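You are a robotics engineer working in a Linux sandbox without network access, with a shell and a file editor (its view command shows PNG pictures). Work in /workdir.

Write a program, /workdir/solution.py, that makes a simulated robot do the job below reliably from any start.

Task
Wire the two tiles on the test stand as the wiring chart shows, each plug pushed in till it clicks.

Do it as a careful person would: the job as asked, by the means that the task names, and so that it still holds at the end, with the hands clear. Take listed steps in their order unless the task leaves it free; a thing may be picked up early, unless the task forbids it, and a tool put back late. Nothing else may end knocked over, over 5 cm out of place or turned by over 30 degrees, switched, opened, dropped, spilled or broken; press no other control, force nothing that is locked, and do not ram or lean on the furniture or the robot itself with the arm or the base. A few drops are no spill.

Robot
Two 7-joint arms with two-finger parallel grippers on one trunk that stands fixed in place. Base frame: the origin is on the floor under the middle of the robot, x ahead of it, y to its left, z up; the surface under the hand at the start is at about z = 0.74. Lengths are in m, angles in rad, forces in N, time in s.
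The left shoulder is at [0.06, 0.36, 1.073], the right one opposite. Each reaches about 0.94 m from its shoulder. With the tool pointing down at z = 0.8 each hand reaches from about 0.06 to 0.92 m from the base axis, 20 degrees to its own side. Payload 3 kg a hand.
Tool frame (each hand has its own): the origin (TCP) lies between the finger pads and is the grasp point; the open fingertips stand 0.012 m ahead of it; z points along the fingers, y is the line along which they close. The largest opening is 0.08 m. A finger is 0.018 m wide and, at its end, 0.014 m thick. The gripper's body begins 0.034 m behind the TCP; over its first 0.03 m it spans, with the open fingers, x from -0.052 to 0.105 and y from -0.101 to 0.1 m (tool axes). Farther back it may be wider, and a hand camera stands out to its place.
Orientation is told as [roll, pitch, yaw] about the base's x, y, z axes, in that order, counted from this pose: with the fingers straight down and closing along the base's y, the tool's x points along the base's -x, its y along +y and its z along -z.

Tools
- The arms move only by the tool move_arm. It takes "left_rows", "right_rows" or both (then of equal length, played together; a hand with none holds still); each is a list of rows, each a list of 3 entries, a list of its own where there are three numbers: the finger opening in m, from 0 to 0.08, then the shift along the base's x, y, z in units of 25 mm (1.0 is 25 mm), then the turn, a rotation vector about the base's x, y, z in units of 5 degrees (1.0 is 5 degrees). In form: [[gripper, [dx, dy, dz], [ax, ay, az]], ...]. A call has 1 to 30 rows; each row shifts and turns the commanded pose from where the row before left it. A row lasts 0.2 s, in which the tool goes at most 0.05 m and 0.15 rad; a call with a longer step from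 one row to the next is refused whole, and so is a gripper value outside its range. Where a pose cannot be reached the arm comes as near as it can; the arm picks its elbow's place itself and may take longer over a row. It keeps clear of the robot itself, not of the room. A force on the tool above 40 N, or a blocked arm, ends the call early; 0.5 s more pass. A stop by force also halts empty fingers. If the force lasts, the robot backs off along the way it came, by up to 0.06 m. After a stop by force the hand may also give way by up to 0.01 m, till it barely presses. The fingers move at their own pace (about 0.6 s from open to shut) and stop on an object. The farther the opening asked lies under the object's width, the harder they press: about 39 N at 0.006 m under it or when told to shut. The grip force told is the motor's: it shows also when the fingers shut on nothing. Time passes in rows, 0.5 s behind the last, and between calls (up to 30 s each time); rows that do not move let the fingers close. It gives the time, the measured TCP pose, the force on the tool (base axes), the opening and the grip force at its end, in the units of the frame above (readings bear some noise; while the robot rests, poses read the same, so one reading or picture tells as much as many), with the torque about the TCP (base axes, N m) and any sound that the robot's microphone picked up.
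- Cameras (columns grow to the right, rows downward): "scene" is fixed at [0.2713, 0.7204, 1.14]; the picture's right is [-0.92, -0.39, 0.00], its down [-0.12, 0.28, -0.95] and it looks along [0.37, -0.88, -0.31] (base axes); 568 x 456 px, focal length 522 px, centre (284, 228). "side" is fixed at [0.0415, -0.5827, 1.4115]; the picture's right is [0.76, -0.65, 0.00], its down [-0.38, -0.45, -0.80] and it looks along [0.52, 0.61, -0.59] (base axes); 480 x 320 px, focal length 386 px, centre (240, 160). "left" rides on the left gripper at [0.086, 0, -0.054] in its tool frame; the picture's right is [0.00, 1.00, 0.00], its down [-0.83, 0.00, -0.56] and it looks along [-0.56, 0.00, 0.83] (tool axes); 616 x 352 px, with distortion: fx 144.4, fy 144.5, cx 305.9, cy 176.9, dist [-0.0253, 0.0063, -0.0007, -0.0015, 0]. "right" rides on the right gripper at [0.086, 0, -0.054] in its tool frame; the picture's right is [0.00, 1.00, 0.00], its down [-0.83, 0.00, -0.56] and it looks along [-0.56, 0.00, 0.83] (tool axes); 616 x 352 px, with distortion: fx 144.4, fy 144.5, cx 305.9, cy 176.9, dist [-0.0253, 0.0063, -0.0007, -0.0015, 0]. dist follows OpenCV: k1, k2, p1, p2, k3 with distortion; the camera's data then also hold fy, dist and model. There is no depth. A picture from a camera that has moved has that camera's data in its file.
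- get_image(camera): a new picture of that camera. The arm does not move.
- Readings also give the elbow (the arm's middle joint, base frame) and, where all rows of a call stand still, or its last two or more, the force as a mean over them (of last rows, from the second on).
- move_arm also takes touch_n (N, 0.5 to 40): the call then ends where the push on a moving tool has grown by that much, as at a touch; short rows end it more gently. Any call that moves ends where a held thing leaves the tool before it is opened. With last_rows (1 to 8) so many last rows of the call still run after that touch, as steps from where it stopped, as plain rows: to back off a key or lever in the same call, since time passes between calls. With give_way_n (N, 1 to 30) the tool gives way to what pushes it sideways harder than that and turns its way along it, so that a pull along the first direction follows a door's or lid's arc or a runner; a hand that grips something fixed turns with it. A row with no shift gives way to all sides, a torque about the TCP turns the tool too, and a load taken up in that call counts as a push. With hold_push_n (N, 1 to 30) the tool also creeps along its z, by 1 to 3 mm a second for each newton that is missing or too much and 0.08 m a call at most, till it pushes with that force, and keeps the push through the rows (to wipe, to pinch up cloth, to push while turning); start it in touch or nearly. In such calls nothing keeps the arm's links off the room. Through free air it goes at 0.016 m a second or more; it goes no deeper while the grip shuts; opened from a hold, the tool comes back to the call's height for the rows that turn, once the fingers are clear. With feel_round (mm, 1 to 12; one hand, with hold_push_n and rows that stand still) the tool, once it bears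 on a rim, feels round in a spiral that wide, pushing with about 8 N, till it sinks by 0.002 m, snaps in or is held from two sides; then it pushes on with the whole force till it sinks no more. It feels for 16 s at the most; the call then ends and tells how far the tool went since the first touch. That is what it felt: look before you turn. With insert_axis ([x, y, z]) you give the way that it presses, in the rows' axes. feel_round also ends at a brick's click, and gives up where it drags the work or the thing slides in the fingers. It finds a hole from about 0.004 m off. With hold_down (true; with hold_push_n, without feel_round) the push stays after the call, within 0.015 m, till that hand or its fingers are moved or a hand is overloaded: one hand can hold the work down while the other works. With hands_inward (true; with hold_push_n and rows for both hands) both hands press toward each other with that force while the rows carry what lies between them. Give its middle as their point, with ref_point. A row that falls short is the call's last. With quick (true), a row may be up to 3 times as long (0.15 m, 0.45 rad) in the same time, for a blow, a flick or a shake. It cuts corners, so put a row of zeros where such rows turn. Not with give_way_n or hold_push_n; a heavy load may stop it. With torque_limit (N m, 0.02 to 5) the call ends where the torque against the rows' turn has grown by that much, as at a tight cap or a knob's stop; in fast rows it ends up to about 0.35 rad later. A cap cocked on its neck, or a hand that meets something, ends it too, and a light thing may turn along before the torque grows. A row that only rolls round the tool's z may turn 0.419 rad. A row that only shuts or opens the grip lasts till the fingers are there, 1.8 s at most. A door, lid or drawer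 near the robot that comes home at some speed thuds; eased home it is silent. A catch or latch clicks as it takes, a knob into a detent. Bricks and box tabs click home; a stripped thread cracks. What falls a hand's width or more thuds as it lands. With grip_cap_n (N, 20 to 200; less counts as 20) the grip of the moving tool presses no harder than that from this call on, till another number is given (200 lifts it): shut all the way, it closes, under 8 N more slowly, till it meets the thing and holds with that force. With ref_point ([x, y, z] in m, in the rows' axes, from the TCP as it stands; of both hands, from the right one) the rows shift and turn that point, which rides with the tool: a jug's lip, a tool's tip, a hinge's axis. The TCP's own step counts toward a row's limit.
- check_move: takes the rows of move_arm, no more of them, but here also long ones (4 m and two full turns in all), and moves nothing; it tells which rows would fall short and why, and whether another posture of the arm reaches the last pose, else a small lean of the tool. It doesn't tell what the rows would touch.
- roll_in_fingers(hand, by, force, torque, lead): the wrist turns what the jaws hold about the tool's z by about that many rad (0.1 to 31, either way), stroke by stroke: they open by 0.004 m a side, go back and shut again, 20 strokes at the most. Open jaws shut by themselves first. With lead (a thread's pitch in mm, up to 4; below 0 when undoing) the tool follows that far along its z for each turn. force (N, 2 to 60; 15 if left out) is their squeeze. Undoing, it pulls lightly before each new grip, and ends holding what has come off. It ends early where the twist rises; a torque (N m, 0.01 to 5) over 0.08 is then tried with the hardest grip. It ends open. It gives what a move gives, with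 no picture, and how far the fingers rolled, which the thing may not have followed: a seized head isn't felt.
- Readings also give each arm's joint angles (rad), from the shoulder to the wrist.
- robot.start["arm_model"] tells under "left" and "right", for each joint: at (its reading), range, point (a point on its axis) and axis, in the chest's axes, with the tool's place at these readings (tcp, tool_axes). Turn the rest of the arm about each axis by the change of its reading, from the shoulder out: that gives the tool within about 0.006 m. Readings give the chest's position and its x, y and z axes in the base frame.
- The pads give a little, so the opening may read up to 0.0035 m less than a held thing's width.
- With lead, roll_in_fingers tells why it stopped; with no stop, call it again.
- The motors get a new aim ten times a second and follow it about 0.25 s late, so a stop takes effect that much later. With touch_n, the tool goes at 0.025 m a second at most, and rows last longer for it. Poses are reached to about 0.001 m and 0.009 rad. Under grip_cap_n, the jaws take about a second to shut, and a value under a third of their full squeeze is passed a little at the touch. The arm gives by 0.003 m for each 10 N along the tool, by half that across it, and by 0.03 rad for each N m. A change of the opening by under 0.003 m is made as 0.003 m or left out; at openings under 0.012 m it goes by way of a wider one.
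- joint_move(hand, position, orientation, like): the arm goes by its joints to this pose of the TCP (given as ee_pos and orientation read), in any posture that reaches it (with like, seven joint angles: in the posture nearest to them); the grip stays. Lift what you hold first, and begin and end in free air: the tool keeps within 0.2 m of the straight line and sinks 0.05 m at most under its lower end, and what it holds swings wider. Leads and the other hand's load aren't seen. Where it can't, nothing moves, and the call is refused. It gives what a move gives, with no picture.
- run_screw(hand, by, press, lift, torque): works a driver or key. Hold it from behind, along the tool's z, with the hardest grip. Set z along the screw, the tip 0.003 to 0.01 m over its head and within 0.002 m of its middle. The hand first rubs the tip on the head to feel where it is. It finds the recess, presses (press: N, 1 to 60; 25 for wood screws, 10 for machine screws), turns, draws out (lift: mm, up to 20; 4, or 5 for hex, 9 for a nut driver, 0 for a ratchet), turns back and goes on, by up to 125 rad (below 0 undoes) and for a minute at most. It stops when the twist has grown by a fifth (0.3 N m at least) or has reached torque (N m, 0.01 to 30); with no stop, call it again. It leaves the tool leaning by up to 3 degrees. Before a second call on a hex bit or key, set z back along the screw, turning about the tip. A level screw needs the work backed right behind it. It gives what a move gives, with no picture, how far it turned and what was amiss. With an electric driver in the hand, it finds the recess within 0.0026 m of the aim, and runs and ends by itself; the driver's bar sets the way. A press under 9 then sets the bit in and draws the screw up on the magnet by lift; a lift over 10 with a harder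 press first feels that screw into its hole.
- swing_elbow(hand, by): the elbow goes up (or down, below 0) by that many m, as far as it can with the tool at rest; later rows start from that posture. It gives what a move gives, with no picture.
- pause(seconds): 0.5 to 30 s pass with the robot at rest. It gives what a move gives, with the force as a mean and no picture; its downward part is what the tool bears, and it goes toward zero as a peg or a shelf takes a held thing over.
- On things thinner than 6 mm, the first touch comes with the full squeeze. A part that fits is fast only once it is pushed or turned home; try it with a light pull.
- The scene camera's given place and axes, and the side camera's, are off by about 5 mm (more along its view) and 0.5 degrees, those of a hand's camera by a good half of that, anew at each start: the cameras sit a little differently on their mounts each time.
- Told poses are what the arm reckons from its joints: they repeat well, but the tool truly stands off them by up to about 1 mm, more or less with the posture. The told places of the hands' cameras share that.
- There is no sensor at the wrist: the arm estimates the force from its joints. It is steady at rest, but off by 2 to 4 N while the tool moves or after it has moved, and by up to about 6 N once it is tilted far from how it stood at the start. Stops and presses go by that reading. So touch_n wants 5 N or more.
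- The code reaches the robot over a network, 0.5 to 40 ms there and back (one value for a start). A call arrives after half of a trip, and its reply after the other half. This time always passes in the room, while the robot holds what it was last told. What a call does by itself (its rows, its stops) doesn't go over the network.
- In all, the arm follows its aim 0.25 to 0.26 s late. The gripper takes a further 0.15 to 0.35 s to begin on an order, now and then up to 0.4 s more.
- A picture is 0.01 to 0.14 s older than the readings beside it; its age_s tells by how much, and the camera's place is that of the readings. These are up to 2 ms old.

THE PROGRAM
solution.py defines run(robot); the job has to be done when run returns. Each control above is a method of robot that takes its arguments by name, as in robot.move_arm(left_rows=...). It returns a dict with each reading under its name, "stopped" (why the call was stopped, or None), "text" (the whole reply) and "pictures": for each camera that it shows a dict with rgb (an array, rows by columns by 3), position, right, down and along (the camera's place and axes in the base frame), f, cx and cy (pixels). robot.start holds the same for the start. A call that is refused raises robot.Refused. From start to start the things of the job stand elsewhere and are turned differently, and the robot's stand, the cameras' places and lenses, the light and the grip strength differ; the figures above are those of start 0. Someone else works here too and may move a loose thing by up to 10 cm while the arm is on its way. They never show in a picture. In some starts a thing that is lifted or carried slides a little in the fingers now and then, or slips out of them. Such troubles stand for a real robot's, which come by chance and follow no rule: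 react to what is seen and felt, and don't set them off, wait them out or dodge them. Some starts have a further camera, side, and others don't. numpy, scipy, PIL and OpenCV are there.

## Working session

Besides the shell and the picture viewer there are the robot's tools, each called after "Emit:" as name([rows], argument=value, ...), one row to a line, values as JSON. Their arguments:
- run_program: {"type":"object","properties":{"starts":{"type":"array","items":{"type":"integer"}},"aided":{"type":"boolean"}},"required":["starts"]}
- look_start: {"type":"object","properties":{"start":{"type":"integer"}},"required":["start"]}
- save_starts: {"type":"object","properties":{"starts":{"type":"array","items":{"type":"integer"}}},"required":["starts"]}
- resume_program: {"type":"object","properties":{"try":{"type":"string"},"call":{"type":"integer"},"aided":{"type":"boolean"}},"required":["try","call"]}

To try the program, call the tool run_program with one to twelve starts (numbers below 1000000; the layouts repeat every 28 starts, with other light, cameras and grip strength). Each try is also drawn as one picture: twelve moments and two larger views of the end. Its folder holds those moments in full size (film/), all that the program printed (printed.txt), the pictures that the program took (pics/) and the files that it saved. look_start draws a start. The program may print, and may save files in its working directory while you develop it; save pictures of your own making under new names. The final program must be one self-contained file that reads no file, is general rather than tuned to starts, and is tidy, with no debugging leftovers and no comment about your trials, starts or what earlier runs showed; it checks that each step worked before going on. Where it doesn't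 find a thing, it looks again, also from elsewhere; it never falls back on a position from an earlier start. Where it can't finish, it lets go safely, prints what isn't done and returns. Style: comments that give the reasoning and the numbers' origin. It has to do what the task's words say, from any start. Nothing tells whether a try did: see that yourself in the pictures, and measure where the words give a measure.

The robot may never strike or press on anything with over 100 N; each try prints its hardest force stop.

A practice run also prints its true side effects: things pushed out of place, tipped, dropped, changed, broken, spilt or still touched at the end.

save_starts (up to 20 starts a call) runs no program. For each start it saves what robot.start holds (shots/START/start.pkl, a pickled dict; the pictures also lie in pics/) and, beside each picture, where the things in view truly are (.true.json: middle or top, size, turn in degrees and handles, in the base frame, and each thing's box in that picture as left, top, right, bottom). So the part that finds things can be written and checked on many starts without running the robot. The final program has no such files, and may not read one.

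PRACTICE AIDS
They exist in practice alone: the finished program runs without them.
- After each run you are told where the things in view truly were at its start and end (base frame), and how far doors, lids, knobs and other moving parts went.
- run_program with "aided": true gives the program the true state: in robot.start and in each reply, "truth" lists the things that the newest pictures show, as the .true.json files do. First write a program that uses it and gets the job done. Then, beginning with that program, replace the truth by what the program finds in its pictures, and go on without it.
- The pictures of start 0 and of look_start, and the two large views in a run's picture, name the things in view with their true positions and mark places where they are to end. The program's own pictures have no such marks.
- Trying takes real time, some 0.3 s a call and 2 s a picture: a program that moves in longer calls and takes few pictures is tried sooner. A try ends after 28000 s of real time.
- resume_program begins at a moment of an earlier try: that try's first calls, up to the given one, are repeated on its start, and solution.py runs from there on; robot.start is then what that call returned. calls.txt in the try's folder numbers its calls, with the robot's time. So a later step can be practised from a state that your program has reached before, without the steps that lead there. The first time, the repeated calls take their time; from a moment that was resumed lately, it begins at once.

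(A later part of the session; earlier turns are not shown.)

```bash
cd /workdir && cat src/vision.py
```

```text
from itertools import combinations, product
from scipy.ndimage import map_coordinates
from scipy.optimize import least_squares

COLOURS = ("yellow", "red")
OTHER = {"yellow": "red", "red": "yellow"}
SOCKET_COLOUR = {name: "red" if "5V" in name else "yellow" for name in SOCKETS}
SOCKET_HEIGHT = 0.062
LYING = 0.007


class Lens:
    def __init__(self, picture, tool):
        axes = Rotation.from_matrix([picture["right"], picture["down"], picture["along"]]).as_matrix()
        self.place, self.axes = (np.array(picture["position"]) - tool[0]) @ tool[1], axes @ tool[1]
        self.error = np.zeros(6)
        self.focal = np.array([picture["f"], picture.get("fy", picture["f"])])
        self.middle = np.array([picture["cx"], picture["cy"]])
        self.dist = np.array(picture.get("dist", np.zeros(5)), float)


class View:
    def __init__(self, rgb, lens, tool):
        self.lens, self.tool = lens, tool
        r, g, b = np.log(rgb.astype(np.float32) + 4).transpose(2, 0, 1)
        self.maps = {"red": np.clip((r - g - 0.6 * np.maximum(g - b - 0.2, 0) - 0.05) / 0.3, 0, 1),
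                     "yellow": np.clip((np.minimum(r, g) - b - 0.3) / 0.45, 0, 1) * np.clip((0.65 - r + g) / 0.2, 0, 1)}
        warmth = rgb[..., 0].astype(np.float32) - rgb[..., 2]
        full = np.maximum(cv2.dilate(cv2.GaussianBlur(warmth, (0, 0), 0.7), np.ones((5, 5))), 10)
        self.outlines = {colour: np.minimum(hue, np.clip(2 * warmth / full - 0.45, 0, 1)) for colour, hue in self.maps.items()}
        self.maps["warmth"] = warmth

    def camera(self):
        (p, R), lens = self.tool, self.lens
        return p + R @ (lens.place + lens.error[:3]), turn(lens.error[3:]) @ lens.axes @ R.T

    def project(self, points):
        place, axes = self.camera()
        seen = (points - place) @ axes.T
        flat = seen[..., :2] / np.maximum(seen[..., 2:], 1e-4)
        x, y = np.moveaxis(np.clip(flat, -3, 3), -1, 0)
        k1, k2, p1, p2, k3 = self.lens.dist
        r = x * x + y * y
        scale = 1 + r * (k1 + r * (k2 + r * k3))
        bent = np.stack([x * scale + 2 * p1 * x * y + p2 * (r + 2 * x * x), y * scale + p1 * (r + 2 * y * y) + 2 * p2 * x * y], -1)
        return np.where(np.abs(flat) < 3, bent * self.lens.focal + self.lens.middle, -99)

    def rays(self, pixels):
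        flat = cv2.undistortPoints(((pixels - self.lens.middle) / self.lens.focal)[:, None], np.eye(3), self.lens.dist)[:, 0]
        rays = np.c_[flat, np.ones(len(flat))] @ self.camera()[1]
        return rays / np.linalg.norm(rays, axis=1)[:, None]

    def sample(self, colour, points):
        return map_coordinates(self.maps[colour], np.moveaxis(self.project(points), -1, 0)[::-1], order=1)

    def shows(self, points, border=8):
        pixels = self.project(points)
        return ((pixels > border) & (pixels < np.array(self.maps["red"].shape[::-1]) - border)).all(-1)


def lattice(origin, a, b, span_a, span_b, step):
    A, B = np.meshgrid(np.arange(*span_a, step), np.arange(*span_b, step))
    return origin + A[..., None] * a + B[..., None] * b


def search_stand(view):
    step = 0.002
    points = lattice(UP * (TABLE + SOCKET_HEIGHT), along(0), along(np.pi / 2), (0.35, 1.1), (-0.65, 0.65), step)
    spots = {}
    for colour in COLOURS:
        image = view.sample(colour, points)
        spots[colour] = np.tanh(2.5 * (cv2.GaussianBlur(image, (0, 0), 0.006 / step) - cv2.GaussianBlur(image, (0, 0), 0.03 / step)))
    best = (0, None)
    for heading in rad(np.arange(-30, 31)):
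        right = along(heading - np.pi / 2)
        score = sum(np.roll(spots[SOCKET_COLOUR[name]], -np.round(u * right[1::-1] / step).astype(int), (0, 1)) for name, u in SOCKETS.items())
        if score.max() > best[0]:
            best = (score.max(), Stand(points.reshape(-1, 3)[score.argmax()], heading))
    return best


def socket_pattern(colour):
    x, y = np.abs(np.meshgrid(*[(np.arange(64) - 31.5) * 0.5] * 2))
    if colour == "red":
        shape = (np.hypot(x, y) < 12) & (np.hypot(x, y) > 3)
    else:
        shape = (np.maximum(x, y) < 12) & ((x > 6.5) | (y > 4.5))
    return cv2.GaussianBlur(shape.astype(np.float32), (0, 0), 1.5)


def sight_sockets(view, stand, names):
    sightings, step, slack = [], 0.0005, 28
    for name in names:
        middle, colour = stand.point(SOCKETS[name]), SOCKET_COLOUR[name]
        if not view.shows(middle, 15):
            continue
        span = (-(31.5 + slack) * step, (32 + slack) * step)
        match = cv2.matchTemplate(view.sample("warmth", lattice(middle, stand.right, UP, span, span, step)), socket_pattern(colour), cv2.TM_CCOEFF_NORMED)
        y, x = np.unravel_index(match.argmax(), match.shape)
        if match[y, x] > 0.84 and 0 < x < 2 * slack and 0 < y < 2 * slack:
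            fine = [0.5 * (a - c) / (a - 2 * b + c - 1e-9) for a, b, c in (match[y, x - 1:x + 2], match[y - 1:y + 2, x])]
            sightings.append((view, name, view.project(middle + step * ((x + fine[0] - slack) * stand.right + (y + fine[1] - slack) * UP))))
    return sightings


def fit_stand(stand, sightings, doubt, lens=None):
    by_view = {}
    for view, name, pixel in sightings:
        by_view.setdefault(view, []).append([SOCKETS[name], *pixel])

    def moved(x):
        return Stand(stand.origin + x[:3], stand.heading + x[3])

    def misses(x):
        if lens:
            lens.error = x[4:]
        guess = moved(x)
        return np.vstack([view.project(guess.origin + np.array(rows)[:, :1] * guess.right) - np.array(rows)[:, 1:] for view, rows in by_view.items()])

    spread = np.r_[doubt, doubt, min(doubt, 0.003), doubt * 4, [0.003] * 3 + [0.006] * 3 if lens else []]
    x = least_squares(lambda x: np.r_[misses(x).ravel() / 0.4, x / spread], np.zeros(len(spread)), x_scale=spread, loss="soft_l1").x
    return moved(x), np.median(np.linalg.norm(misses(x), axis=1))


def prism(length, width, height=None):
    if height:
        return np.diag([length, width, height]) / 2
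    side = width * np.tan(np.pi / 8) / 2
    return np.array([[length / 2, 0, 0]] + [[0, side * np.cos(a), side * np.sin(a)] for a in np.arange(4) * np.pi / 4])


SOLIDS = {colour: [(0, body), (-0.019, prism(0.010, 0.007)), (-0.029, prism(0.010, 0.004))]
          for colour, body in (("yellow", prism(0.028, 0.0157, 0.0135)), ("red", prism(0.028, 0.0128)))}
TIP = {"yellow": 0.026, "red": 0.024}


def miss_distance(rays, offset, edges):
    triple = np.abs(rays @ np.cross(edges[:, None], np.vstack([offset, edges])).reshape(-1, 3).T).reshape(len(rays), len(edges), -1)
    sine = np.sqrt(np.maximum((edges ** 2).sum(1) - (rays @ edges.T) ** 2, 1e-12))
    return ((2 * triple[..., 0] - triple.sum(-1)) / sine).max(1)


def fit_plug(plug, view, spread, soft=(2.5, 0.8)):
    """spread: along, across, up, heading, pitch"""
    corners = view.project(plug.centre + grid((-0.04, 0.028), (-0.018, 0.018), (-0.014, 0.014)) @ plug.axes.T)
    window = np.zeros(view.maps["red"].shape, np.uint8)
    cv2.fillConvexPoly(window, cv2.convexHull(corners.round().astype(np.int32)), 1)
    rows, columns = np.nonzero(window)
    if not view.shows(plug.centre):
        return Plug(plug.colour, plug.centre, plug.heading)
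    place, axes = view.camera()
    rays, seen = view.rays(np.c_[columns, rows].astype(float)), view.outlines[plug.colour][rows, columns]
    bare = 1 - view.maps[OTHER[plug.colour]][rows, columns]
    pixel = (plug.centre - place) @ axes[2] / view.lens.focal[0]
    level, scale = turn(UP * plug.heading), np.diag(spread)[np.array(spread) > 0]

    def moved(y):
        x = y @ scale
        return Plug(plug.colour, plug.centre + level @ x[:3], plug.heading + x[3], plug.pitch + x[4])

    def outside(guess, solids):
        return np.min([miss_distance(rays, guess.centre + guess.axes[:, 0] * at - place, edges @ guess.axes.T) for at, edges in solids], 0) / pixel

    def misses(y, width):
        miss = 0.5 - 0.5 * np.tanh(outside(moved(y), SOLIDS[plug.colour]) / width) - seen
        return np.r_[bare * miss / np.sqrt(1 + (miss / 0.7) ** 2), 0.5 * y]

    y = np.zeros(len(scale))
    for width in soft:
        y = least_squares(misses, y, args=(width,), ftol=1e-3, max_nfev=15).x
    found = moved(y)
    explained = ((bare * seen) ** 2 / (1 + (seen / 0.7) ** 2)).sum() - (misses(y, width) ** 2).sum()
    found.likeness = explained / (0.3 * max(np.sqrt(bare[outside(found, SOLIDS[plug.colour]) < 0] * 0.9 + 0.1).sum(), 1))
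    return found


def find_plugs(view, stand, colour, seated):
    step, eye = 0.002, stand.local(view.camera()[0])
    points = lattice(stand.point(eye[0], 0, LYING - SOCKET_HEIGHT), stand.right, -stand.inward, (-0.36, 0.36), (-0.1, 0.36), step)
    u, d, h = np.moveaxis(stand.local(points), -1, 0)
    crossing = u + (eye[0] - u) * np.clip(d / (d - eye[1]), 0, 1)
    hidden = (d < 0.002) & (np.minimum(np.abs(u), np.abs(crossing)) < 0.25)
    high_u, high_d = (x + (e - x) * h / (h - eye[2]) for x, e in ((u, eye[0]), (d, eye[1])))
    for socket in seated:
        hidden |= (np.abs(high_u - SOCKETS[socket]) < 0.02) & (high_d > -0.015) & (high_d < 0.042)
    image = view.sample(colour, points) * ~hidden
    covered = view.sample(OTHER[colour], points) * (cv2.GaussianBlur(image, (0, 0), 3) > 0.2)
    offsets = lattice(np.zeros(3), stand.right, -stand.inward, (-0.036, 0.037), (-0.036, 0.037), step)
    headings, scores = rad(np.arange(0, 360, 15)), []
    for heading in headings:
        a, b = offsets @ along(heading), np.abs(offsets @ along(heading + np.pi / 2))
        zones = [(1.0, (np.abs(a) < 0.012) & (b < 0.0055)), (-0.5, (np.abs(a) < 0.012) & (b > 0.012) & (b < 0.018)),
                 (-0.3, (a > 0.02) & (a < 0.028) & (b < 0.005)), (0.3, (a < -0.017) & (a > -0.034) & (b < 0.003))]
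        kernels = [weight * zone / zone.sum() for weight, zone in zones]
        scores.append(cv2.filter2D(image, -1, sum(kernels)) + cv2.filter2D(covered, -1, 0.8 * kernels[0]))
    best, plugs = np.max(scores, 0) * view.shows(points, 12) * ~hidden, []
    for _ in range(8):
        cell = np.unravel_index(best.argmax(), best.shape)
        if best[cell] < 0.65:
            break
        heading = headings[np.argmax([score[cell] for score in scores])]
        both = [fit_plug(Plug(colour, points[cell], heading + flip), view, (0.006, 0.006, 0, 0.4, 0)) for flip in (0, np.pi)]
        plugs += both
        a, b = np.moveaxis(np.abs((points - points[cell]) @ turn(UP * heading)), -1, 0)[:2]
        best[(a < 0.03) & (b < 0.013)] = 0

    def outdone(plug, other):
        same_way = abs(wrap(plug.heading - other.heading)) < np.pi / 2
        return plug.near(other) and other.likeness > plug.likeness + (0 if same_way else 0.2)

    return [plug for plug in plugs if plug.likeness > 0.55 and not any(outdone(plug, other) for other in plugs)]


CORD = 0.305
STRIDE = 0.005


class Cords:
    """The cords of one colour in a view, as they appear on the table."""

    def __init__(self, view, colour):
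        self.view, self.corner, self.step = view, view.camera()[0][:2] - (0.35, 0.6), 0.0015
        points = lattice(np.r_[self.corner, TABLE + 0.002], along(0), along(np.pi / 2), (0, 0.8), (0, 1.2), self.step)
        own, other = (cv2.GaussianBlur(view.sample(c, points), (0, 0), 1.2) for c in (colour, OTHER[colour]))
        self.doubt = 2 * np.minimum(np.clip(1 - own / 0.7, 0, 1), np.clip(1 - other, 0.4, 1))
        self.doubt[~view.shows(points, 2)] = 0.8

    def tail(self, plug):
        place = self.view.camera()[0]
        a, b = (place + (p - place) * (place[2] - TABLE - 0.002) / (place[2] - p[2]) for p in (plug.centre - plug.axes[:, 0] * s for s in (0.014, 0.024)))
        return complex(*b[:2]), np.angle(complex(*(b - a)[:2]))

    def follow(self, plug):
        start, heading = self.tail(plug)
        places, headings, costs, stages = np.array([start]), np.array([heading]), np.zeros(1), []
        bends = rad(np.array([-34, -22, -14, -8, -4, 0, 4, 8, 14, 22, 34]))
        for _ in range(int(0.42 / STRIDE)):
            parents = np.repeat(np.arange(len(places)), len(bends))
            headings = (headings[:, None] + bends).ravel()
            places = places[parents] + STRIDE * np.exp(1j * headings)
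            cells = np.array([places.imag - self.corner[1], places.real - self.corner[0]]) / self.step
            costs = (costs[:, None] + (bends / rad(15)) ** 2).ravel() + map_coordinates(self.doubt, cells, order=1, cval=2)
            order = np.argsort(costs)
            keys = np.array([cells[0] // 2, cells[1] // 2, headings % (2 * np.pi) // 0.15])[:, order].T @ [1e6, 1e2, 1]
            keep = order[np.sort(np.unique(keys, return_index=True)[1])[:400]]
            places, headings, costs = places[keep], headings[keep], costs[keep]
            stages.append((places, headings, costs, parents[keep]))
        return stages

    def join(self, stages, plug):
        end, heading = self.tail(plug)
        length, slack = (0.35, 0.03) if plug.socket else (CORD, 0.015)
        best = (np.inf, 0, 0)
        for k, (places, headings, costs, _) in enumerate(stages):
            total = costs + np.abs(places - end) / 0.002 + (wrap(headings - heading - np.pi) / 0.4) ** 2 + (((k + 1) * STRIDE - length) / slack) ** 2
            best = min(best, (total.min(), k, total.argmin()))
        cost, k, i = best
        path = []
        for places, _, _, parents in stages[k::-1]:
            path.append([places[i].real, places[i].imag, TABLE + 0.002])
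            i = parents[i]
        return cost, np.array(path[::-1])


class Lead:
    def __init__(self, ends, path, cost):
        self.ends, self.path, self.cost, self.margin = ends, path, cost, np.inf

    def apart_from(self, other):
        return not any(a.near(b) for a in self.ends for b in other.ends)

    def partner(self, plug):
        return self.ends[plug is self.ends[0]]

    def path_from(self, plug):
        return self.path if plug is self.ends[0] else self.path[::-1]


UNSEEN = 60
CLEAR_MARGIN = 6


def find_leads(view, stand, colour, seated, before=()):
    links = [set(sockets) for c, sockets in CHART if c == colour and not set(sockets) <= seated]
    if not links:
        return []
    cords, loose = Cords(view, colour), find_plugs(view, stand, colour, seated)
    fixed = [Plug(colour, stand.point(SOCKETS[socket], 0.016), stand.heading, socket=socket) for link in links for socket in link & seated]
    leads = []
    for plug in loose:
        stages = cords.follow(plug)
        unmoved = max([np.exp(-(np.linalg.norm(plug.centre - old.centre) / 0.007) ** 2 - (wrap(plug.heading - old.heading) / rad(6)) ** 2) for old in before] + [0])
        for end in loose + fixed:
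            if not end.near(plug):
                cost, path = cords.join(stages, end)
                cost += 40 * sum(max(0, 0.9 - p.likeness) for p in (plug, end) if not p.socket) + 12 * unmoved * bool(end.socket)
                if cost < UNSEEN:
                    leads.append(Lead((plug, end), path, cost))
    choices = [[]] + [[lead] for lead in leads]
    if len(links) == 2:
        choices += [[a, b] for a, b in combinations(leads, 2) if a.apart_from(b)]
    choices = [c for c in choices if sum(not lead.ends[1].socket for lead in c) <= len(links) - len(fixed)]

    def total(choice):
        return sum(lead.cost - UNSEEN for lead in choice)

    best = min(choices, key=total)
    for lead in best:
        rivals = [c for c in choices if not any(set(other.ends) == set(lead.ends) for other in c)]
        lead.margin = min(map(total, rivals)) - total(best)
    return best
```

```bash
cd /workdir && cat src/hand.py src/dev.py
```

```text
class Setback(Exception):
    """A step did not work. The job looks again and goes on from what it sees."""


STILL = (np.zeros(3), np.zeros(3))


class Hand:
    def __init__(self, robot, readings, name):
        self.robot, self.readings, self.name = robot, readings, name
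        self.chain = Chain(robot.start, name)
        self.side = self.chain.side
        self.opening = 0.08
        self.lens = Lens(robot.start["pictures"][name], self.pose)
        self.stand = None

    def read(self, what):
        return np.array(self.readings[self.name + "_" + what])

    @property
    def pose(self):
        return self.read("ee_pos"), Rotation.from_euler("xyz", self.read("orientation")).as_matrix() @ DOWN

    @property
    def holding(self):
        return self.opening == 0 and self.read("width") > 0.0015

    def play(self, steps, **options):
        rows = [[self.opening, (shift / 0.025).tolist(), (np.degrees(spin) / 5).tolist()] for shift, spin in steps]
        for i in range(0, len(rows), 30):
            reply = self.robot.move_arm(**{self.name + "_rows": rows[i:i + 30]}, **options)
            self.readings.update(reply)
            if reply["stopped"]:
                break
        return reply

    def nudge(self, shift):
        return self.play([(shift, np.zeros(3))])

    def move(self, *poses, **options):
        path = [self.pose]
        for pose in poses:
            path += between(path[-1], pose, 0.04, 0.13)
        return self.play([(b[0] - a[0], turn_between(a[1], b[1])) for a, b in zip(path, path[1:])], **options)["stopped"]

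    def reach(self, *poses, **options):
        stopped = self.move(*poses, **options)
        if np.linalg.norm(self.pose[0] - poses[-1][0]) > 0.005:
            raise Setback(f"the {self.name} hand did not arrive: {stopped}")

    def grip(self, opening):
        self.opening = opening
        self.play([STILL])

    def can_follow(self, poses):
        return self.chain.plan(poses)[0] > -0.05

    def travel(self, *poses):
        if self.pose[0][2] < FREE_AIR - 0.01:
            self.reach(at_height(self.pose, FREE_AIR))
        place, axes = poses[0]
        try:
            self.readings.update(self.robot.joint_move(hand=self.name, position=place.tolist(), like=self.chain.plan(poses)[1].tolist(),
                                                       orientation=Rotation.from_matrix(axes @ DOWN).as_euler("xyz").tolist()))
        except self.robot.Refused as refusal:
            TAG('refused', self.name, str(refusal)[:100])
        if np.linalg.norm(self.pose[0] - place) > 0.005:
            self.reach(poses[0])

    def park(self):
        pose = (np.array([0.47, 0.33 * self.side, 1.08]), DOWN)
        if np.linalg.norm(self.pose[0] - pose[0]) > 0.01:
            self.travel(pose)

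    def look(self):
        self.play([STILL])
        return View(self.robot.get_image(camera=self.name)["pictures"][self.name]["rgb"], self.lens, self.pose)

import pickle
DEV = True
LOG = []
def TAG(*a): LOG.append(('tag', a, None))
class Spy:
    """dev only: logs every call"""
    def __init__(s, r): s._r = r; s.start = r.start; s.Refused = r.Refused; LOG.append(('start', {}, r.start))
    def __getattr__(s, n):
        def f(**k):
            out = getattr(s._r, n)(**k); LOG.append((n, k, out))
            return out
        return f
_run = run
def run(robot):
    np.set_printoptions(precision=4, suppress=True, linewidth=220)
    try: _run(Spy(robot))
    finally: pickle.dump(LOG, open('log.pkl', 'wb'))
```

```bash
cd /workdir && cat src/job.py
```

```text
FREE_AIR = TABLE + 0.19
CARRY = TABLE + 0.122
GRIP = np.array([-0.004, 0, 0.0085])
OPEN = 0.028
TUG = 9
ROOM = 0.022


def at_height(pose, z):
    return np.r_[pose[0][:2], z], pose[1]


def grip_pose(plug, slew=0.0, tilt=TILT):
    return plug.centre + turn(UP * plug.heading) @ GRIP, leaning(plug.heading + slew, tilt)


def hand_room(stand, pose, wired):
    points = stand.local(pose[0] + HULL @ pose[1].T)
    boxes = [((-0.25, -0.085, -1), (0.25, 0, 0.06))] + [((SOCKETS[s] - 0.008, 0, -1), (SOCKETS[s] + 0.008, 0.04, 0.007)) for s in wired]
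    return min(np.linalg.norm(np.maximum(0, np.maximum(low - points, points - high)), axis=1).min() for low, high in np.array(boxes))


def cord_room(stand, points, wired):
    u, d, _ = np.moveaxis(stand.local(points), -1, 0)
    room = np.ones_like(u)
    for _, sockets in CHART:
        ends = [SOCKETS[socket] for socket in sockets if socket in wired]
        if len(ends) == 1:
            room = np.minimum(room, np.hypot(u - ends[0], np.maximum(d - 0.1, 0)))
        elif ends:
            half = abs(ends[1] - ends[0]) / 2
            depth = 0.85 * np.sqrt((CORD / 2) ** 2 - half ** 2 - 0.055 ** 2)
            x, y = u - np.mean(ends), np.maximum(d - 0.04, 1e-6)
            room = np.minimum(room, np.hypot(x, y) * (1 - 1 / np.hypot(x / half, y / depth)))
    return room


def short(value, least):
    return np.maximum(0, least - value)


class Ground:
    """Rates places on the table for one plug of a lead."""

    def __init__(self, view, stand, lead, plug, wired, toward):
        self.stand, self.plug, self.wired, self.toward = stand, plug, wired, toward
        self.path, self.partner = lead.path_from(plug), lead.partner(plug)
        self.step = 0.002
        points = lattice(stand.point(0, 0, LYING - SOCKET_HEIGHT), stand.right, -stand.inward, (-0.45, 0.45), (0, 0.27), self.step)
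        empty = (sum(view.sample(colour, points - UP * 0.005) for colour in COLOURS) < 0.5).astype(np.uint8)
        cv2.polylines(empty, [self.cells(self.path).round().astype(np.int32)], False, 1, 6)
        cv2.circle(empty, self.cells(plug.centre).round().astype(int).tolist(), 12, 1, -1)
        self.gaps = cv2.distanceTransform(empty, cv2.DIST_L2, 5) * self.step
        self.places = points[::5, ::5].reshape(-1, 3)

    def cells(self, points):
        return (self.stand.local(points)[..., :2] + (0.45, 0)) / self.step

    def gap(self, points):
        return map_coordinates(self.gaps, self.cells(np.atleast_2d(points)).T[::-1], order=1, mode="nearest")

    def fault(self, places):
        u, d, _ = self.stand.local(places).T
        span = np.linalg.norm(places - self.partner.centre, axis=1)
        fault = 20 * (short(cord_room(self.stand, places, self.wired), 0.04) + short(d, 0.095) + short(0.33, np.abs(u)))
        fault += 3 * short(0.16, d) + 5 * short(self.gap(places), 0.035) + np.linalg.norm(places - self.toward, axis=1)
        return fault + (20 * short(0.25, span) if self.partner.socket else 3 * short(span, 0.07) + short(0.2, span))

    def spots(self):
        faults, spots = self.fault(self.places), []
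        for _ in range(4):
            spots.append(self.places[faults.argmin()])
            faults[np.linalg.norm(self.places - spots[-1], axis=1) < 0.045] = np.inf
        return spots

    def drags(self, seated):
        drags, (_, d, _) = [], self.stand.local(self.places).T
        for k in range(3, min(len(self.path) - 10, 36), 2):
            point, trail = self.path[k], 0.024 + (k + 1) * STRIDE
            rest = np.r_[self.path[:max(k - 8, 0)], self.path[k + 8:]]
            gap = min(self.gap(point)[0], np.linalg.norm(rest - point, axis=1).min())
            offsets = self.plug.centre - self.places
            distances = np.linalg.norm(offsets, axis=1)
            faults = self.fault(self.places + offsets * np.minimum(1, trail / np.maximum(distances, 1e-6))[:, None])
            faults += 0.3 * np.linalg.norm(self.places - point, axis=1) + 20 * short(d, 0.08) + short(distances, trail + 0.02) * 20
            faults += 20 * sum(short(cord_room(self.stand, point + share * (self.places - point), seated), 0.015) for share in (0.3, 0.6, 1))
            if self.partner.socket:
                tail = self.partner.centre - 0.024 * self.stand.inward
                faults += 40 * short(CORD - k * STRIDE - 0.025, np.linalg.norm(self.places - tail, axis=1))
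            fault = faults.min() + 40 * short(cord_room(self.stand, point, seated), ROOM) + 15 * short(gap, 0.025) + 0.5 * trail
            course = self.path[k - 2] - self.path[k + 2]
            drags.append((fault, point, np.arctan2(course[1], course[0]), self.places[faults.argmin()]))
        return [drag[1:] for drag in sorted(drags, key=lambda drag: drag[0])]


class Job:
    def __init__(self, robot):
        self.robot, readings = robot, dict(robot.start)
        self.left, self.right = self.hands = [Hand(robot, readings, name) for name in ("left", "right")]
        self.stand, self.seated = None, set()
        self.before, self.snags = [], []

    def other(self, hand):
        return self.right if hand is self.left else self.left

    def nearer_first(self, point):
        return sorted(self.hands, key=lambda hand: -hand.side * point[1])

    def start_with(self, hand, *poses):
        self.other(hand).park()
        hand.travel(*poses)

    def empty_sockets(self):
        return [name for name in SOCKETS if name not in self.seated]

    # --- the stand

    def locate_stand(self):
        for place in ((0.5, 0.05, 0.98), (0.5, -0.12, 0.98), (0.42, 0.18, 1.0), (0.56, -0.02, 1.02)):
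            hand = self.nearer_first(place)[0]
            self.start_with(hand, (np.array(place), leaning(0, rad(10))))
            TAG('pic', 'survey')
            score, stand = search_stand(hand.look())
            if score > 6 and all(self.calibrate(each, stand) for each in (hand, self.other(hand))):
                self.stand = hand.stand
                return
        raise Setback("the test stand was not found")

    def calibrate(self, hand, stand):
        places = [(0.12, 0.08, 0.13, 0, 10), (0.1, 0.06, 0.08, 0, 0), (0.06, 0.10, 0.06, -25, 23)]
        if not self.seated:
            places += [(0.06, 0.05, 0.02, 0, 23), (0.16, 0.05, 0.02, 0, 23)]
        places += [(0.16, 0.10, 0.06, 25, 23)]

        def pose(u, d, h, heading, tilt):
            return stand.point(-hand.side * u, d, h), leaning(stand.heading - hand.side * rad(heading), rad(tilt))

        def sightings():
            return [sighting for view in views for sighting in sight_sockets(view, stand, self.empty_sockets())]

        self.start_with(hand, *[pose(*place) for place in places])
        views, expected = [], len(self.empty_sockets())
        for place in places:
            hand.reach(pose(*place))
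            TAG('pic', 'cal')
            views.append(hand.look())
            if len(views) == 2:
                if len(sightings()) < expected / 2:
                    return False
                stand, _ = fit_stand(stand, sightings(), 0.02)
        for _ in range(2):
            stand, miss = fit_stand(stand, sightings(), 0.02, None if hand.stand else hand.lens)
        TAG('cal', hand.name, len(sightings()), round(miss, 2), stand.origin, stand.heading, hand.lens.error)
        if miss < 0.6:
            hand.stand = stand
        return miss < 0.6

    def overview(self, u):
        pose = self.stand.point(u, 0.125, 0.13), leaning(self.stand.heading, rad(-10))
        hand = self.nearer_first(pose[0])[0]
        self.start_with(hand, pose)
        TAG('pic', 'over')
        view = hand.look()
        sightings = sight_sockets(view, hand.stand, SOCKETS)
        in_sight = [name for name in self.empty_sockets() if abs(SOCKETS[name] - u) < 0.25]
        shift = np.linalg.norm(fit_stand(hand.stand, sightings, 0.01)[0].origin - hand.stand.origin) if sightings else 0
        if shift > 0.007 or (not sightings and len(in_sight) > 4):
            self.stand = None
            raise Setback("the test stand has moved")
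        self.seated -= {name for _, name, _ in sightings}
        return view

    # --- which plug next

    def find_lead(self, colour, link, focus):
        middle, best = np.mean([SOCKETS[socket] for socket in link]), None
        outward = -1 if middle < -0.01 else 1
        for offset in (0, 0.13 * outward, -0.13 * outward, 0.24 * outward):
            u = np.clip(focus + offset, -0.32, 0.32)
            view = self.overview(u)
            leads = find_leads(view, self.stand, colour, self.seated, self.before)
            begun = self.seated & set(link)
            fitting = [lead for lead in leads if {lead.ends[1].socket} - {None} == begun]
            if not fitting:
                continue
            lead = max(fitting, key=lambda lead: outward * self.across(lead))
            doubt = short(30, lead.cost) + short(lead.margin, CLEAR_MARGIN) + 200 * short(0.16, abs(self.across(lead) - u))
            if not best or doubt < best[0]:
                best = doubt, view, lead, [other for other in leads if other is not lead]
            if doubt == 0:
                break
        if not best:
            raise Setback(f"no {colour} lead was found")
        _, view, lead, others = best
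        return view, lead, others + find_leads(view, self.stand, OTHER[colour], self.seated)

    def across(self, lead):
        return np.mean([self.stand.local(plug.centre)[0] for plug in lead.ends])

    def grips(self, plug, wired, tilts=(TILT,)):
        if cord_room(self.stand, plug.centre, wired) < ROOM or any(plug.near(snag) for snag in self.snags):
            return []
        grips = [(slew, tilt) for tilt in tilts for slew in rad([0, 12, -12, 24, -24, 36, -36])]
        return [grip for grip in grips if hand_room(self.stand, grip_pose(plug, *grip), wired) > 0.005]

    def first_end(self, lead, link):
        ends = sorted(lead.ends, key=lambda plug: self.stand.local(plug.centre)[0])

        def trouble(i, j):
            u, partner = SOCKETS[link[j]], ends[1 - i]
            span = np.linalg.norm(self.stand.point(u, 0.04) - partner.centre + 0.024 * partner.axes[:, 0])
            aside = (self.stand.local(partner.centre)[0] - u) * (1 - 2 * i)
            return short(0.17, span) + 1.5 * short(aside, 0.07) + 0.04 * (i != j) + 0.05 * abs(self.stand.local(ends[i].centre)[0] - u)

        i, j = min(product((0, 1), repeat=2), key=lambda choice: trouble(*choice))
        return ends[i], link[j], ends[1 - i], link[1 - j]

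    def advance(self, colour, link, focus, tidy):
        view, lead, others = self.find_lead(colour, link, focus)
        TAG('lead', link[0], [self.where(p) for p in lead.ends], round(lead.cost), round(lead.margin), len(others))

        def ground(lead, plug, wired, socket=None):
            return Ground(view, self.stand, lead, plug, wired, self.stand.point(SOCKETS[socket], 0.1, LYING - SOCKET_HEIGHT) if socket else plug.centre)

        after = self.seated | set(link)
        for other in others if tidy else []:
            for plug in (end for end in other.ends if not end.socket):
                if cord_room(self.stand, plug.centre, link) < ROOM or (self.grips(plug, self.seated) and not self.grips(plug, after)):
                    earlier = {s for c, sockets in CHART for s in sockets if COLOURS.index(c) < COLOURS.index(plug.colour)}
                    return self.shift(ground(other, plug, after | earlier))
        if lead.ends[1].socket:
            plug, (socket,) = lead.ends[0], set(link) - self.seated
            if tidy and lead.margin < CLEAR_MARGIN:
                return self.shift(ground(lead, plug, self.seated, socket))
        else:
            plug, socket, partner, second = self.first_end(lead, link)
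            if tidy and not self.grips(partner, self.seated | {socket}):
                return self.shift(ground(lead, partner, self.seated | {socket}, second))
        site = ground(lead, plug, self.seated, socket)
        for grip, hand in product(self.grips(plug, self.seated), self.nearer_first(plug.centre + self.stand.point(SOCKETS[socket]))):
            onward = [self.stage(socket), (self.stand.point(SOCKETS[socket], 0.017, GRIP[2]), leaning(self.stand.heading, TILT))]
            if hand.side * SOCKETS[socket] <= 0 and hand.can_follow(self.course(grip_pose(plug, *grip), onward)):
                self.before = [end for each in [lead] + others for end in each.ends if end is not plug]
                return self.connect(hand, site, grip, onward, socket)
        return self.shift(site)

    # --- handling

    def course(self, grip, onward):
        u, d, _ = self.stand.local(grip[0])
        return [at_height(grip, FREE_AIR), grip, at_height(grip, CARRY), at_height((self.stand.point(u, max(d, 0.05)), grip[1]), CARRY), *onward]

    def pick(self, hand, plug, grip, onward):
        TAG('pick', hand.name, self.where(plug), np.degrees(grip))
        self.start_with(hand, *self.course(grip_pose(plug, *grip), onward))
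        hand.opening = OPEN
        plug = Plug(plug.colour, np.r_[plug.centre[:2], hand.stand.origin[2] - SOCKET_HEIGHT + LYING], plug.heading)
        for height, spread in ((0.125, 0.01), (0.05, 0.004)):
            hand.reach(at_height(grip_pose(plug, *grip), TABLE + height + 0.015), **({"touch_n": TUG} if height < 0.1 else {}))
            TAG('pic', 'above' if height > 0.1 else 'near')
            plug = fit_plug(plug, hand.look(), (spread, spread, 0, 0.3, 0))
            TAG('fit', plug.colour, plug.centre, plug.heading, round(plug.likeness, 2))
            if plug.likeness < 0.6:
                raise Setback("the plug is not where it was seen")
        pose = grip_pose(plug, *grip)
        if hand_room(self.stand, pose, self.seated) < 0.002:
            self.snags.append(plug)
            raise Setback("the plug lies too near the stand")
        hand.reach(pose, touch_n=TUG)
        hand.grip(0)
        TAG('width', hand.read('width'), (hand.pose[0] - pose[0]) * 1e3, hand.read('force'))
        if not -0.003 < hand.read("width") - WIDTH[plug.colour] < 0.005:
            self.let_go(hand)
            raise Setback("the fingers did not close on the plug")
        pose, offset = hand.pose, (plug.centre - hand.pose[0]) @ turn(UP * plug.heading) * (1, 0, 1)
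        self.before = [old for old in self.before if not old.near(plug)]
        stopped = hand.move(*self.course(pose, onward[:1])[2:], touch_n=TUG)
        if not hand.holding:
            raise Setback("the plug slipped out of the fingers")
        if stopped:
            TAG('tug', stopped[:100], hand.read('force'), self.stand.local(hand.pose[0]) * 1e3)
            self.snags.append(plug)
            self.put_down(hand, pose)
            raise Setback("a cord is caught")
        return offset

    def put_down(self, hand, pose):
        for _ in range(3):
            hand.move(at_height(pose, hand.pose[0][2]), (pose[0] + UP * 0.002, pose[1]), touch_n=TUG)
            if np.linalg.norm(hand.pose[0] - pose[0]) < 0.025 or not hand.holding:
                break
        self.let_go(hand)

    def let_go(self, hand):
        hand.grip(OPEN)
        hand.move(at_height(hand.pose, FREE_AIR))

    def resting(self, spot, tilt=TILT):
        return grip_pose(Plug(None, spot, self.stand.heading), 0, tilt)

    def shift(self, ground):
        plug = ground.plug
        for grip, spot, hand in product(self.grips(plug, self.seated, (TILT, 0))[::2], ground.spots(), self.nearer_first(plug.centre)):
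            goal = self.resting(spot, grip[1])
            onward = [at_height(goal, CARRY), goal]
            if hand.can_follow(self.course(grip_pose(plug, *grip), onward)):
                TAG('shift', self.where(plug), (self.stand.local(spot) * 1e3)[:2])
                self.pick(hand, plug, grip, onward)
                return self.put_down(hand, goal)
        for (point, heading, goal), flip in product(ground.drags(self.seated), (0, np.pi)):
            heading = wrap(2 * (heading - self.stand.heading)) / 2 + self.stand.heading + flip
            for hand in self.nearer_first(point):
                low = hand.stand.origin[2] - SOCKET_HEIGHT + 0.012
                poses = [at_height((p, leaning(heading, 0)), z) for p, z in ((point, FREE_AIR), (point, low), (point, low + 0.01), (goal, low + 0.01), (goal, low + 0.003))]
                if min(hand_room(self.stand, pose, self.seated) for pose in poses[1:]) > 0.005 and hand.can_follow(poses):
                    TAG('drag', hand.name, self.where(plug), (self.stand.local(point) * 1e3)[:2], (self.stand.local(goal) * 1e3)[:2], round(np.degrees(heading)))
                    return self.drag(hand, poses)
        raise Setback("neither hand can get at the plug or its cord")

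    def drag(self, hand, poses):
        self.start_with(hand, *poses)
        hand.opening = OPEN
        hand.reach(at_height(poses[1], TABLE + 0.08))
        hand.move(poses[1], touch_n=6)
        hand.grip(0)
        TAG('cord', hand.read('width'), (hand.pose[0] - poses[1][0]) * 1e3, hand.read('force'))
        caught = hand.holding
        if caught:
            stopped = hand.move(*poses[2:], touch_n=TUG)
            TAG('dragged', stopped, hand.read('force'))
        self.let_go(hand)
        if not caught:
            raise Setback("the fingers missed the cord")

    # --- plugging in

    def stage(self, socket, aside=0.0):
        return at_height((self.stand.point(SOCKETS[socket] + aside, 0.05), leaning(self.stand.heading, TILT)), CARRY)

    def connect(self, hand, ground, grip, onward, socket):
        aside = 0.025 * np.sign(self.stand.local(ground.partner.centre)[0] - SOCKETS[socket])
        offset = self.pick(hand, ground.plug, grip, [self.stage(socket, aside), *onward])
        holder, held_down = self.other(hand), False
        try:
            for search in ((0, 0), (0, 0), (0, 0.002), (0, -0.002), (0.002, 0), (-0.002, 0)):
                nose, axes = self.take_aim(hand, ground.plug.colour, offset)
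                if not held_down:
                    hand.reach(self.stage(socket))
                    held_down = True
                    self.hold_stand(holder, socket)
                front = hand.stand.point(SOCKETS[socket] + search[0], 0.005, search[1]) - axes @ nose, axes
                if self.push_home(hand, front):
                    self.seated.add(socket)
                    self.snags.clear()
                    hand.grip(0.026)
                    hand.move((hand.pose[0] + UP * 0.06 - self.stand.inward * 0.015, hand.pose[1]))
                    return
                aside = -aside
                hand.reach(self.stage(socket, aside), touch_n=TUG)
            raise Setback("the plug does not go in")
        finally:
            if held_down:
                holder.move(at_height(holder.pose, FREE_AIR + 0.04))
            if hand.holding:
                hand.move(self.stage(socket), touch_n=2 * TUG)
                holder.park()
                goals = [self.resting(spot) for spot in ground.spots()]
                self.put_down(hand, next((goal for goal in goals if hand.can_follow([hand.pose, goal])), goals[0]))

    def take_aim(self, hand, colour, offset):
        TAG('pic', 'stage')
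        view, (place, axes) = hand.look(), hand.pose
        sightings = sight_sockets(view, hand.stand, self.empty_sockets())
        if sightings:
            old = hand.stand
            hand.stand, _ = fit_stand(hand.stand, sightings, 0.002)
            TAG('restand', len(sightings), old.local(hand.stand.origin) * 1e3, np.degrees(hand.stand.heading - old.heading))
        heading = self.stand.heading
        plug = fit_plug(Plug(colour, place + turn(UP * heading) @ offset, heading), view, (0.001, 0.002, 0.003, 0, 0.2))
        slid = (plug.centre - place) @ turn(UP * heading) - offset
        TAG('held', colour, offset * 1e3, slid * 1e3, np.degrees(plug.pitch), round(plug.likeness, 2))
        if plug.likeness < 0.5 or abs(plug.pitch) > rad(9) or np.abs(slid).max() > 0.005:
            raise Setback("the plug sits askew in the fingers")
        return (plug.centre + TIP[colour] * plug.axes[:, 0] - place) @ axes, leaning(hand.stand.heading, np.clip(TILT - plug.pitch, rad(21), rad(28)))

    def hold_stand(self, holder, socket):
        u = np.clip(SOCKETS[socket] - holder.side * 0.22, -0.225, 0.225)
        heading = self.stand.heading - holder.side * rad(60)
        top, axes = holder.stand.point(u, -0.013, 0.076), leaning(heading, rad(30))
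        holder.travel((top + UP * 0.1 - along(heading) * 0.04, axes), (top, axes))
        holder.opening = 0
        holder.reach((top + UP * 0.005, axes))
        holder.play([STILL])
        rest = holder.read("force")[2]
        for _ in range(6):
            missing = 24 - (holder.read("force")[2] - rest)
            if missing < 4:
                return
            holder.nudge(-UP * min(0.005, missing * 0.00028))
        TAG('hold', missing)
        if missing > 10:
            self.stand = None
            raise Setback("the stand is not under the holding hand")

    def push_home(self, hand, front):
        inward = hand.stand.inward
        hand.reach((front[0] + UP * 0.015 - inward * 0.004, front[1]), front, touch_n=TUG)
        hand.move(front)
        TAG('pic', 'front'); DEV and hand.look()
        rest, trace = hand.read("force"), ''
        for step in [0.005] * 2 + [0.002] * 14:
            reply = hand.nudge(inward * step)
            force, depth = (rest - hand.read("force")) @ inward, (hand.pose[0] - front[0]) @ inward - 0.005
            trace += ' %.0f:%.0f' % (depth * 1e3, force)
            clicked = "snap" in reply.get("heard", "")
            if clicked or reply["stopped"] or force > 36 or (force > 15 and depth < 0.003):
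                break
        TAG('push', clicked, reply['stopped'], trace, 'tcp d %.1f' % (hand.stand.local(hand.pose[0])[1] * 1e3))
        if not reply["stopped"]:
            hand.nudge(-inward * max(0, force - 4) * 0.00036)
        if not clicked:
            hand.move((front[0] - inward * 0.004, front[1]))
        return clicked

    def where(self, p):
        l = self.stand.local(p.centre); return '%s(%.0f %.0f h%.0f)' % (p.colour[0], l[0] * 1e3, l[1] * 1e3, np.degrees(wrap(p.heading - self.stand.heading)))

    # --- the whole job

    def wire(self, colour, link):
        focus = np.mean([SOCKETS[socket] for socket in link]) * (1.8 if colour == "red" else 0.6)
        for step in range(14):
            if set(link) <= self.seated:
                return
            try:
                if not self.stand:
                    self.locate_stand()
                self.advance(colour, link, focus, step < 7)
            except (Setback, self.robot.Refused) as setback:
                TAG('SETBACK', str(setback)[:200])
                print(f"{link[0]} - {link[1]}: {setback}"[:120])
                for hand in self.hands:
                    if hand.pose[0][2] < FREE_AIR - 0.01:
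                        self.let_go(hand)

    def work(self):
        for _ in range(2):
            for colour, link in CHART:
                self.wire(colour, link)
            if self.stand:
                self.overview(-0.1)
                self.overview(0.1)
            missing = [link for _, link in CHART if not set(link) <= self.seated]
            if not missing:
                break
        for hand in self.hands:
            hand.park()
        print("Not wired: " + "; ".join(" - ".join(link) for link in missing) if missing else "All four leads clicked home.")


def run(robot):
    Job(robot).work()
```

```bash
cd /workdir && cat ev.py ev6.py t_wb.py tags.py calls.py; ls runs; ls runs/014_start0
```

```text
import time,glob,sys,pickle
for f in('motion','things','vision','hand','job'): exec(open(f'/workdir/src/{f}.py').read())
np.set_printoptions(precision=1,suppress=True,linewidth=200)
def pose(r,h): return np.array(r[h+'_ee_pos']),Rotation.from_euler('xyz',r[h+'_orientation']).as_matrix()@DOWN
def views(run,only=None):
    L=pickle.load(open(run+'/log.pkl','rb')); st=L[0][2]; last=st; out=[]; tag=None; call=0
    lens={h:Lens(st['pictures'][h],pose(st,h)) for h in('left','right')}; S={}; v=None
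    for n,k,r in L[1:]:
        call+=n!='tag'
        if n=='tag':
            if k[0]=='pic': tag=k[1]; v=None
            elif k[0]=='cal': lens[k[1]].error=k[6]; S[k[1]]=Stand(k[4],k[5])
            elif v is not None: v.tags.append(k)
        elif n=='get_image' and (not only or tag in only):
            h=k['camera']; v=View(r['pictures'][h]['rgb'],lens[h],pose(last,h)); v.tag,v.hand,v.rgb,v.i,v.tags=tag,h,r['pictures'][h]['rgb'],call,[]; v.leads=[]; v.stand=None; v.width=last[h+'_width']; v.run=run
            for t in r.get('truth',[]):
                if 'stand' in t['name']: sy=rad(t['yaw']+90); v.stand=Stand(np.array(t['centre'])-along(sy)*0.042+[0,0,0.001],sy)
                if t['name'].endswith('lead'): v.leads.append([])
                elif t['name'].endswith('plug') and v.leads:
                    y='data' in t['name']; p=Plug('yellow' if y else 'red',t['centre'],rad(t['yaw']+90),rad(90-t["tilt"]))
                    if tag in('stage','front') and abs(p.heading)>2: p=Plug(p.colour,p.centre,p.heading+np.pi,-p.pitch)
                    p.centre=p.centre-p.axes[:,0]*0.001*y; v.leads[-1].append(p)
            v.plugs=sum(v.leads,[]); out.append(v)
        elif 'left_ee_pos' in r: last=r
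    return out,S
def err(p,t):
    e=(p.centre-t.centre)@turn(UP*t.heading)*1e3
    return np.r_[e,np.degrees(wrap(p.heading-t.heading)),np.degrees(p.pitch-t.pitch)]
def crop(v,plugs,c,w=40,sc=4,extra=None,img=None,gain=1.4):
    u,r=v.project(c).round().astype(int); im=cv2.copyMakeBorder(v.rgb[:,:,::-1] if img is None else np.dstack([(img*255/gain).astype(np.uint8)]*3),w*2,w*2,w*2,w*2,0)[max(0,r+w):r+3*w,max(0,u+w):u+3*w]
    im=cv2.resize(np.clip(im*float(gain),0,255).astype(np.uint8),(2*w*sc,2*w*sc),interpolation=cv2.INTER_CUBIC)
    for p,col in plugs:
        for at,edges in SOLIDS[p.colour][:2]:
            sg=np.array(np.meshgrid(*[[-1,1]]*len(edges))).reshape(len(edges),-1).T
            P=p.centre+p.axes[:,0]*at+sg@edges@p.axes.T
            q=((v.project(P)-[u-w,r-w]+0.5)*sc-0.5).round().astype(np.int32); cv2.polylines(im,[cv2.convexHull(q)],True,col,1)
    cv2.putText(im,f'{v.tag} {v.i} {extra or ""}',(2,10),0,0.4,(255,255,255),1)
    return im
def sheet(ims,cols,name='/workdir/v/m.png'):
    H=max(i.shape[0] for i in ims);W=max(i.shape[1] for i in ims);M=np.zeros((-(-len(ims)//cols)*H,cols*W,3),np.uint8)
    for k,i in enumerate(ims): M[k//cols*H:k//cols*H+i.shape[0],k%cols*W:k%cols*W+i.shape[1]]=i
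    cv2.imwrite(name,M)
exec(open('/workdir/ev.py').read())
ims=[]
for r,idx in(('runs/014_start0',(61,146,242,320)),('runs/014_start2',(77,212,253,367,570,680,738,771))):
    V,S=views(r,('stage',))
    for v in V:
        if v.i not in idx: continue
        h=[k for k in v.tags if k[0]=='held'][0]; hd=S[v.hand].heading
        p=Plug(h[1],v.tool[0]+turn(UP*hd)@(h[2]+h[3])/1e3,hd,rad(h[4])); t=min(v.plugs,key=lambda p:np.linalg.norm(p.centre-v.tool[0]))
        ims+=[crop(v,[],p.centre,26,5,'true p%.0f'%np.degrees(t.pitch),gain=2),crop(v,[(p,(255,0,255))],p.centre,26,5,'fit p%.0f'%h[4],v.outlines[p.colour])]
sheet(ims,6)
exec(open('/workdir/ev.py').read())
ims=[];np.set_printoptions(precision=2)
def cast(rgb):
    L=np.log(rgb.reshape(-1,3).astype(np.float32)+4); c=np.zeros(3); D=L-L.mean(1,keepdims=True); ok=(rgb.reshape(-1,3).max(1)<250)&(L.mean(1)>np.median(L.mean(1)))
    for w in(0.2,0.12,0.08): c=np.median(D[ok&(np.abs(D-c).max(1)<w)],0)
    return c
out=[]
for s in range(28):
    st=pickle.load(open(f'shots/{s}/start.pkl','rb'))
    for h in('left','right'):
        rgb=st['pictures'][h]['rgb']; c=cast(rgb); out.append((c[0]-c[2],c[0]-c[1]))
        if h=='left' and s in(0,2,5,6,11,17): ims.append(rgb[:,:,::-1].copy()); ims.append(np.clip(rgb*np.exp(-c),0,255).astype(np.uint8)[:,:,::-1])
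print(np.array(out).T)
for r in('runs/014_start0','runs/014_start2'):
    V,S=views(r); print([ (v.tag[:2],v.hand[0],round(float(np.subtract(*cast(v.rgb)[[0,2]])),2)) for v in V[:26]])
sheet([cv2.resize(i,None,fx=0.6,fy=0.6,interpolation=cv2.INTER_AREA) for i in ims],4)
import sys,pickle,numpy as np
np.set_printoptions(precision=1,suppress=True,linewidth=220)
keep=set(sys.argv[1].split(','))
for run in sys.argv[2:]:
    print('=====',run)
    try: L=pickle.load(open(run+'/log.pkl','rb'))
    except Exception as e: print(e); continue
    i=0
    for n,k,r in L[1:]:
        if n!='tag':
            i+=1
            if 'stop' in keep and r.get('stopped') and 'changed by' not in r['stopped']: print(i,'STOP',n,[x for x in k if 'rows' in x],r['stopped'][:110])
        elif k[0] in keep or ('bad' in keep and (k[0] in('SETBACK','tug','hold','refused','shift','drag','cord') or k[0]=='push' and not k[1])):
            print(i,*[('%.4g'%x if isinstance(x,float) or (isinstance(x,np.ndarray) and x.ndim==0) else x) for x in k])
import sys,pickle,numpy as np
np.set_printoptions(precision=3,suppress=True,linewidth=220)
L=pickle.load(open(sys.argv[1]+'/log.pkl','rb')); a,b=int(sys.argv[2]),int(sys.argv[3]); i=0
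for n,k,r in L[1:]:
    if n=='tag':
        if a<=i<=b and k[0]!='pic': print('   #',*[str(x)[:60] for x in k])
        continue
    i+=1
    if not a<=i<=b: continue
    if n=='get_image':
        st=[(t['centre'],t['yaw'],t['tilt']) for t in r.get('truth',[]) if 'stand' in t['name']]; print(i,'pic',k['camera'],st); continue
    h=k.get('hand') or ('left' if 'left_rows' in k else 'right')
    if h+'_ee_pos' in r: print(i,n[:5],h[0],np.array(r[h+'_ee_pos']),np.array(r[h+'_force']).round(0),r[h+'_width'],r.get('heard',''),(r['stopped'] or '')[:80])
003_start0
004_start0
005_start0
006_start0
007_start0
007_start2
007_start3
008_start0
008_start14
008_start2
008_start5
008_start8
008_start9
009_start2
010_start2
011_start2
012_start0
012_start1
013_start2
013_start3
013_start4
013_start5
013_start6
013_start7
013_start8
013_start9
014_start0
014_start2
calls.txt
film
film.png
log.pkl
pics
printed.txt
solution.py
```

```bash
cd /workdir && export OMP_NUM_THREADS=1 && python3 ev6.py
```

```text
(no output)
```

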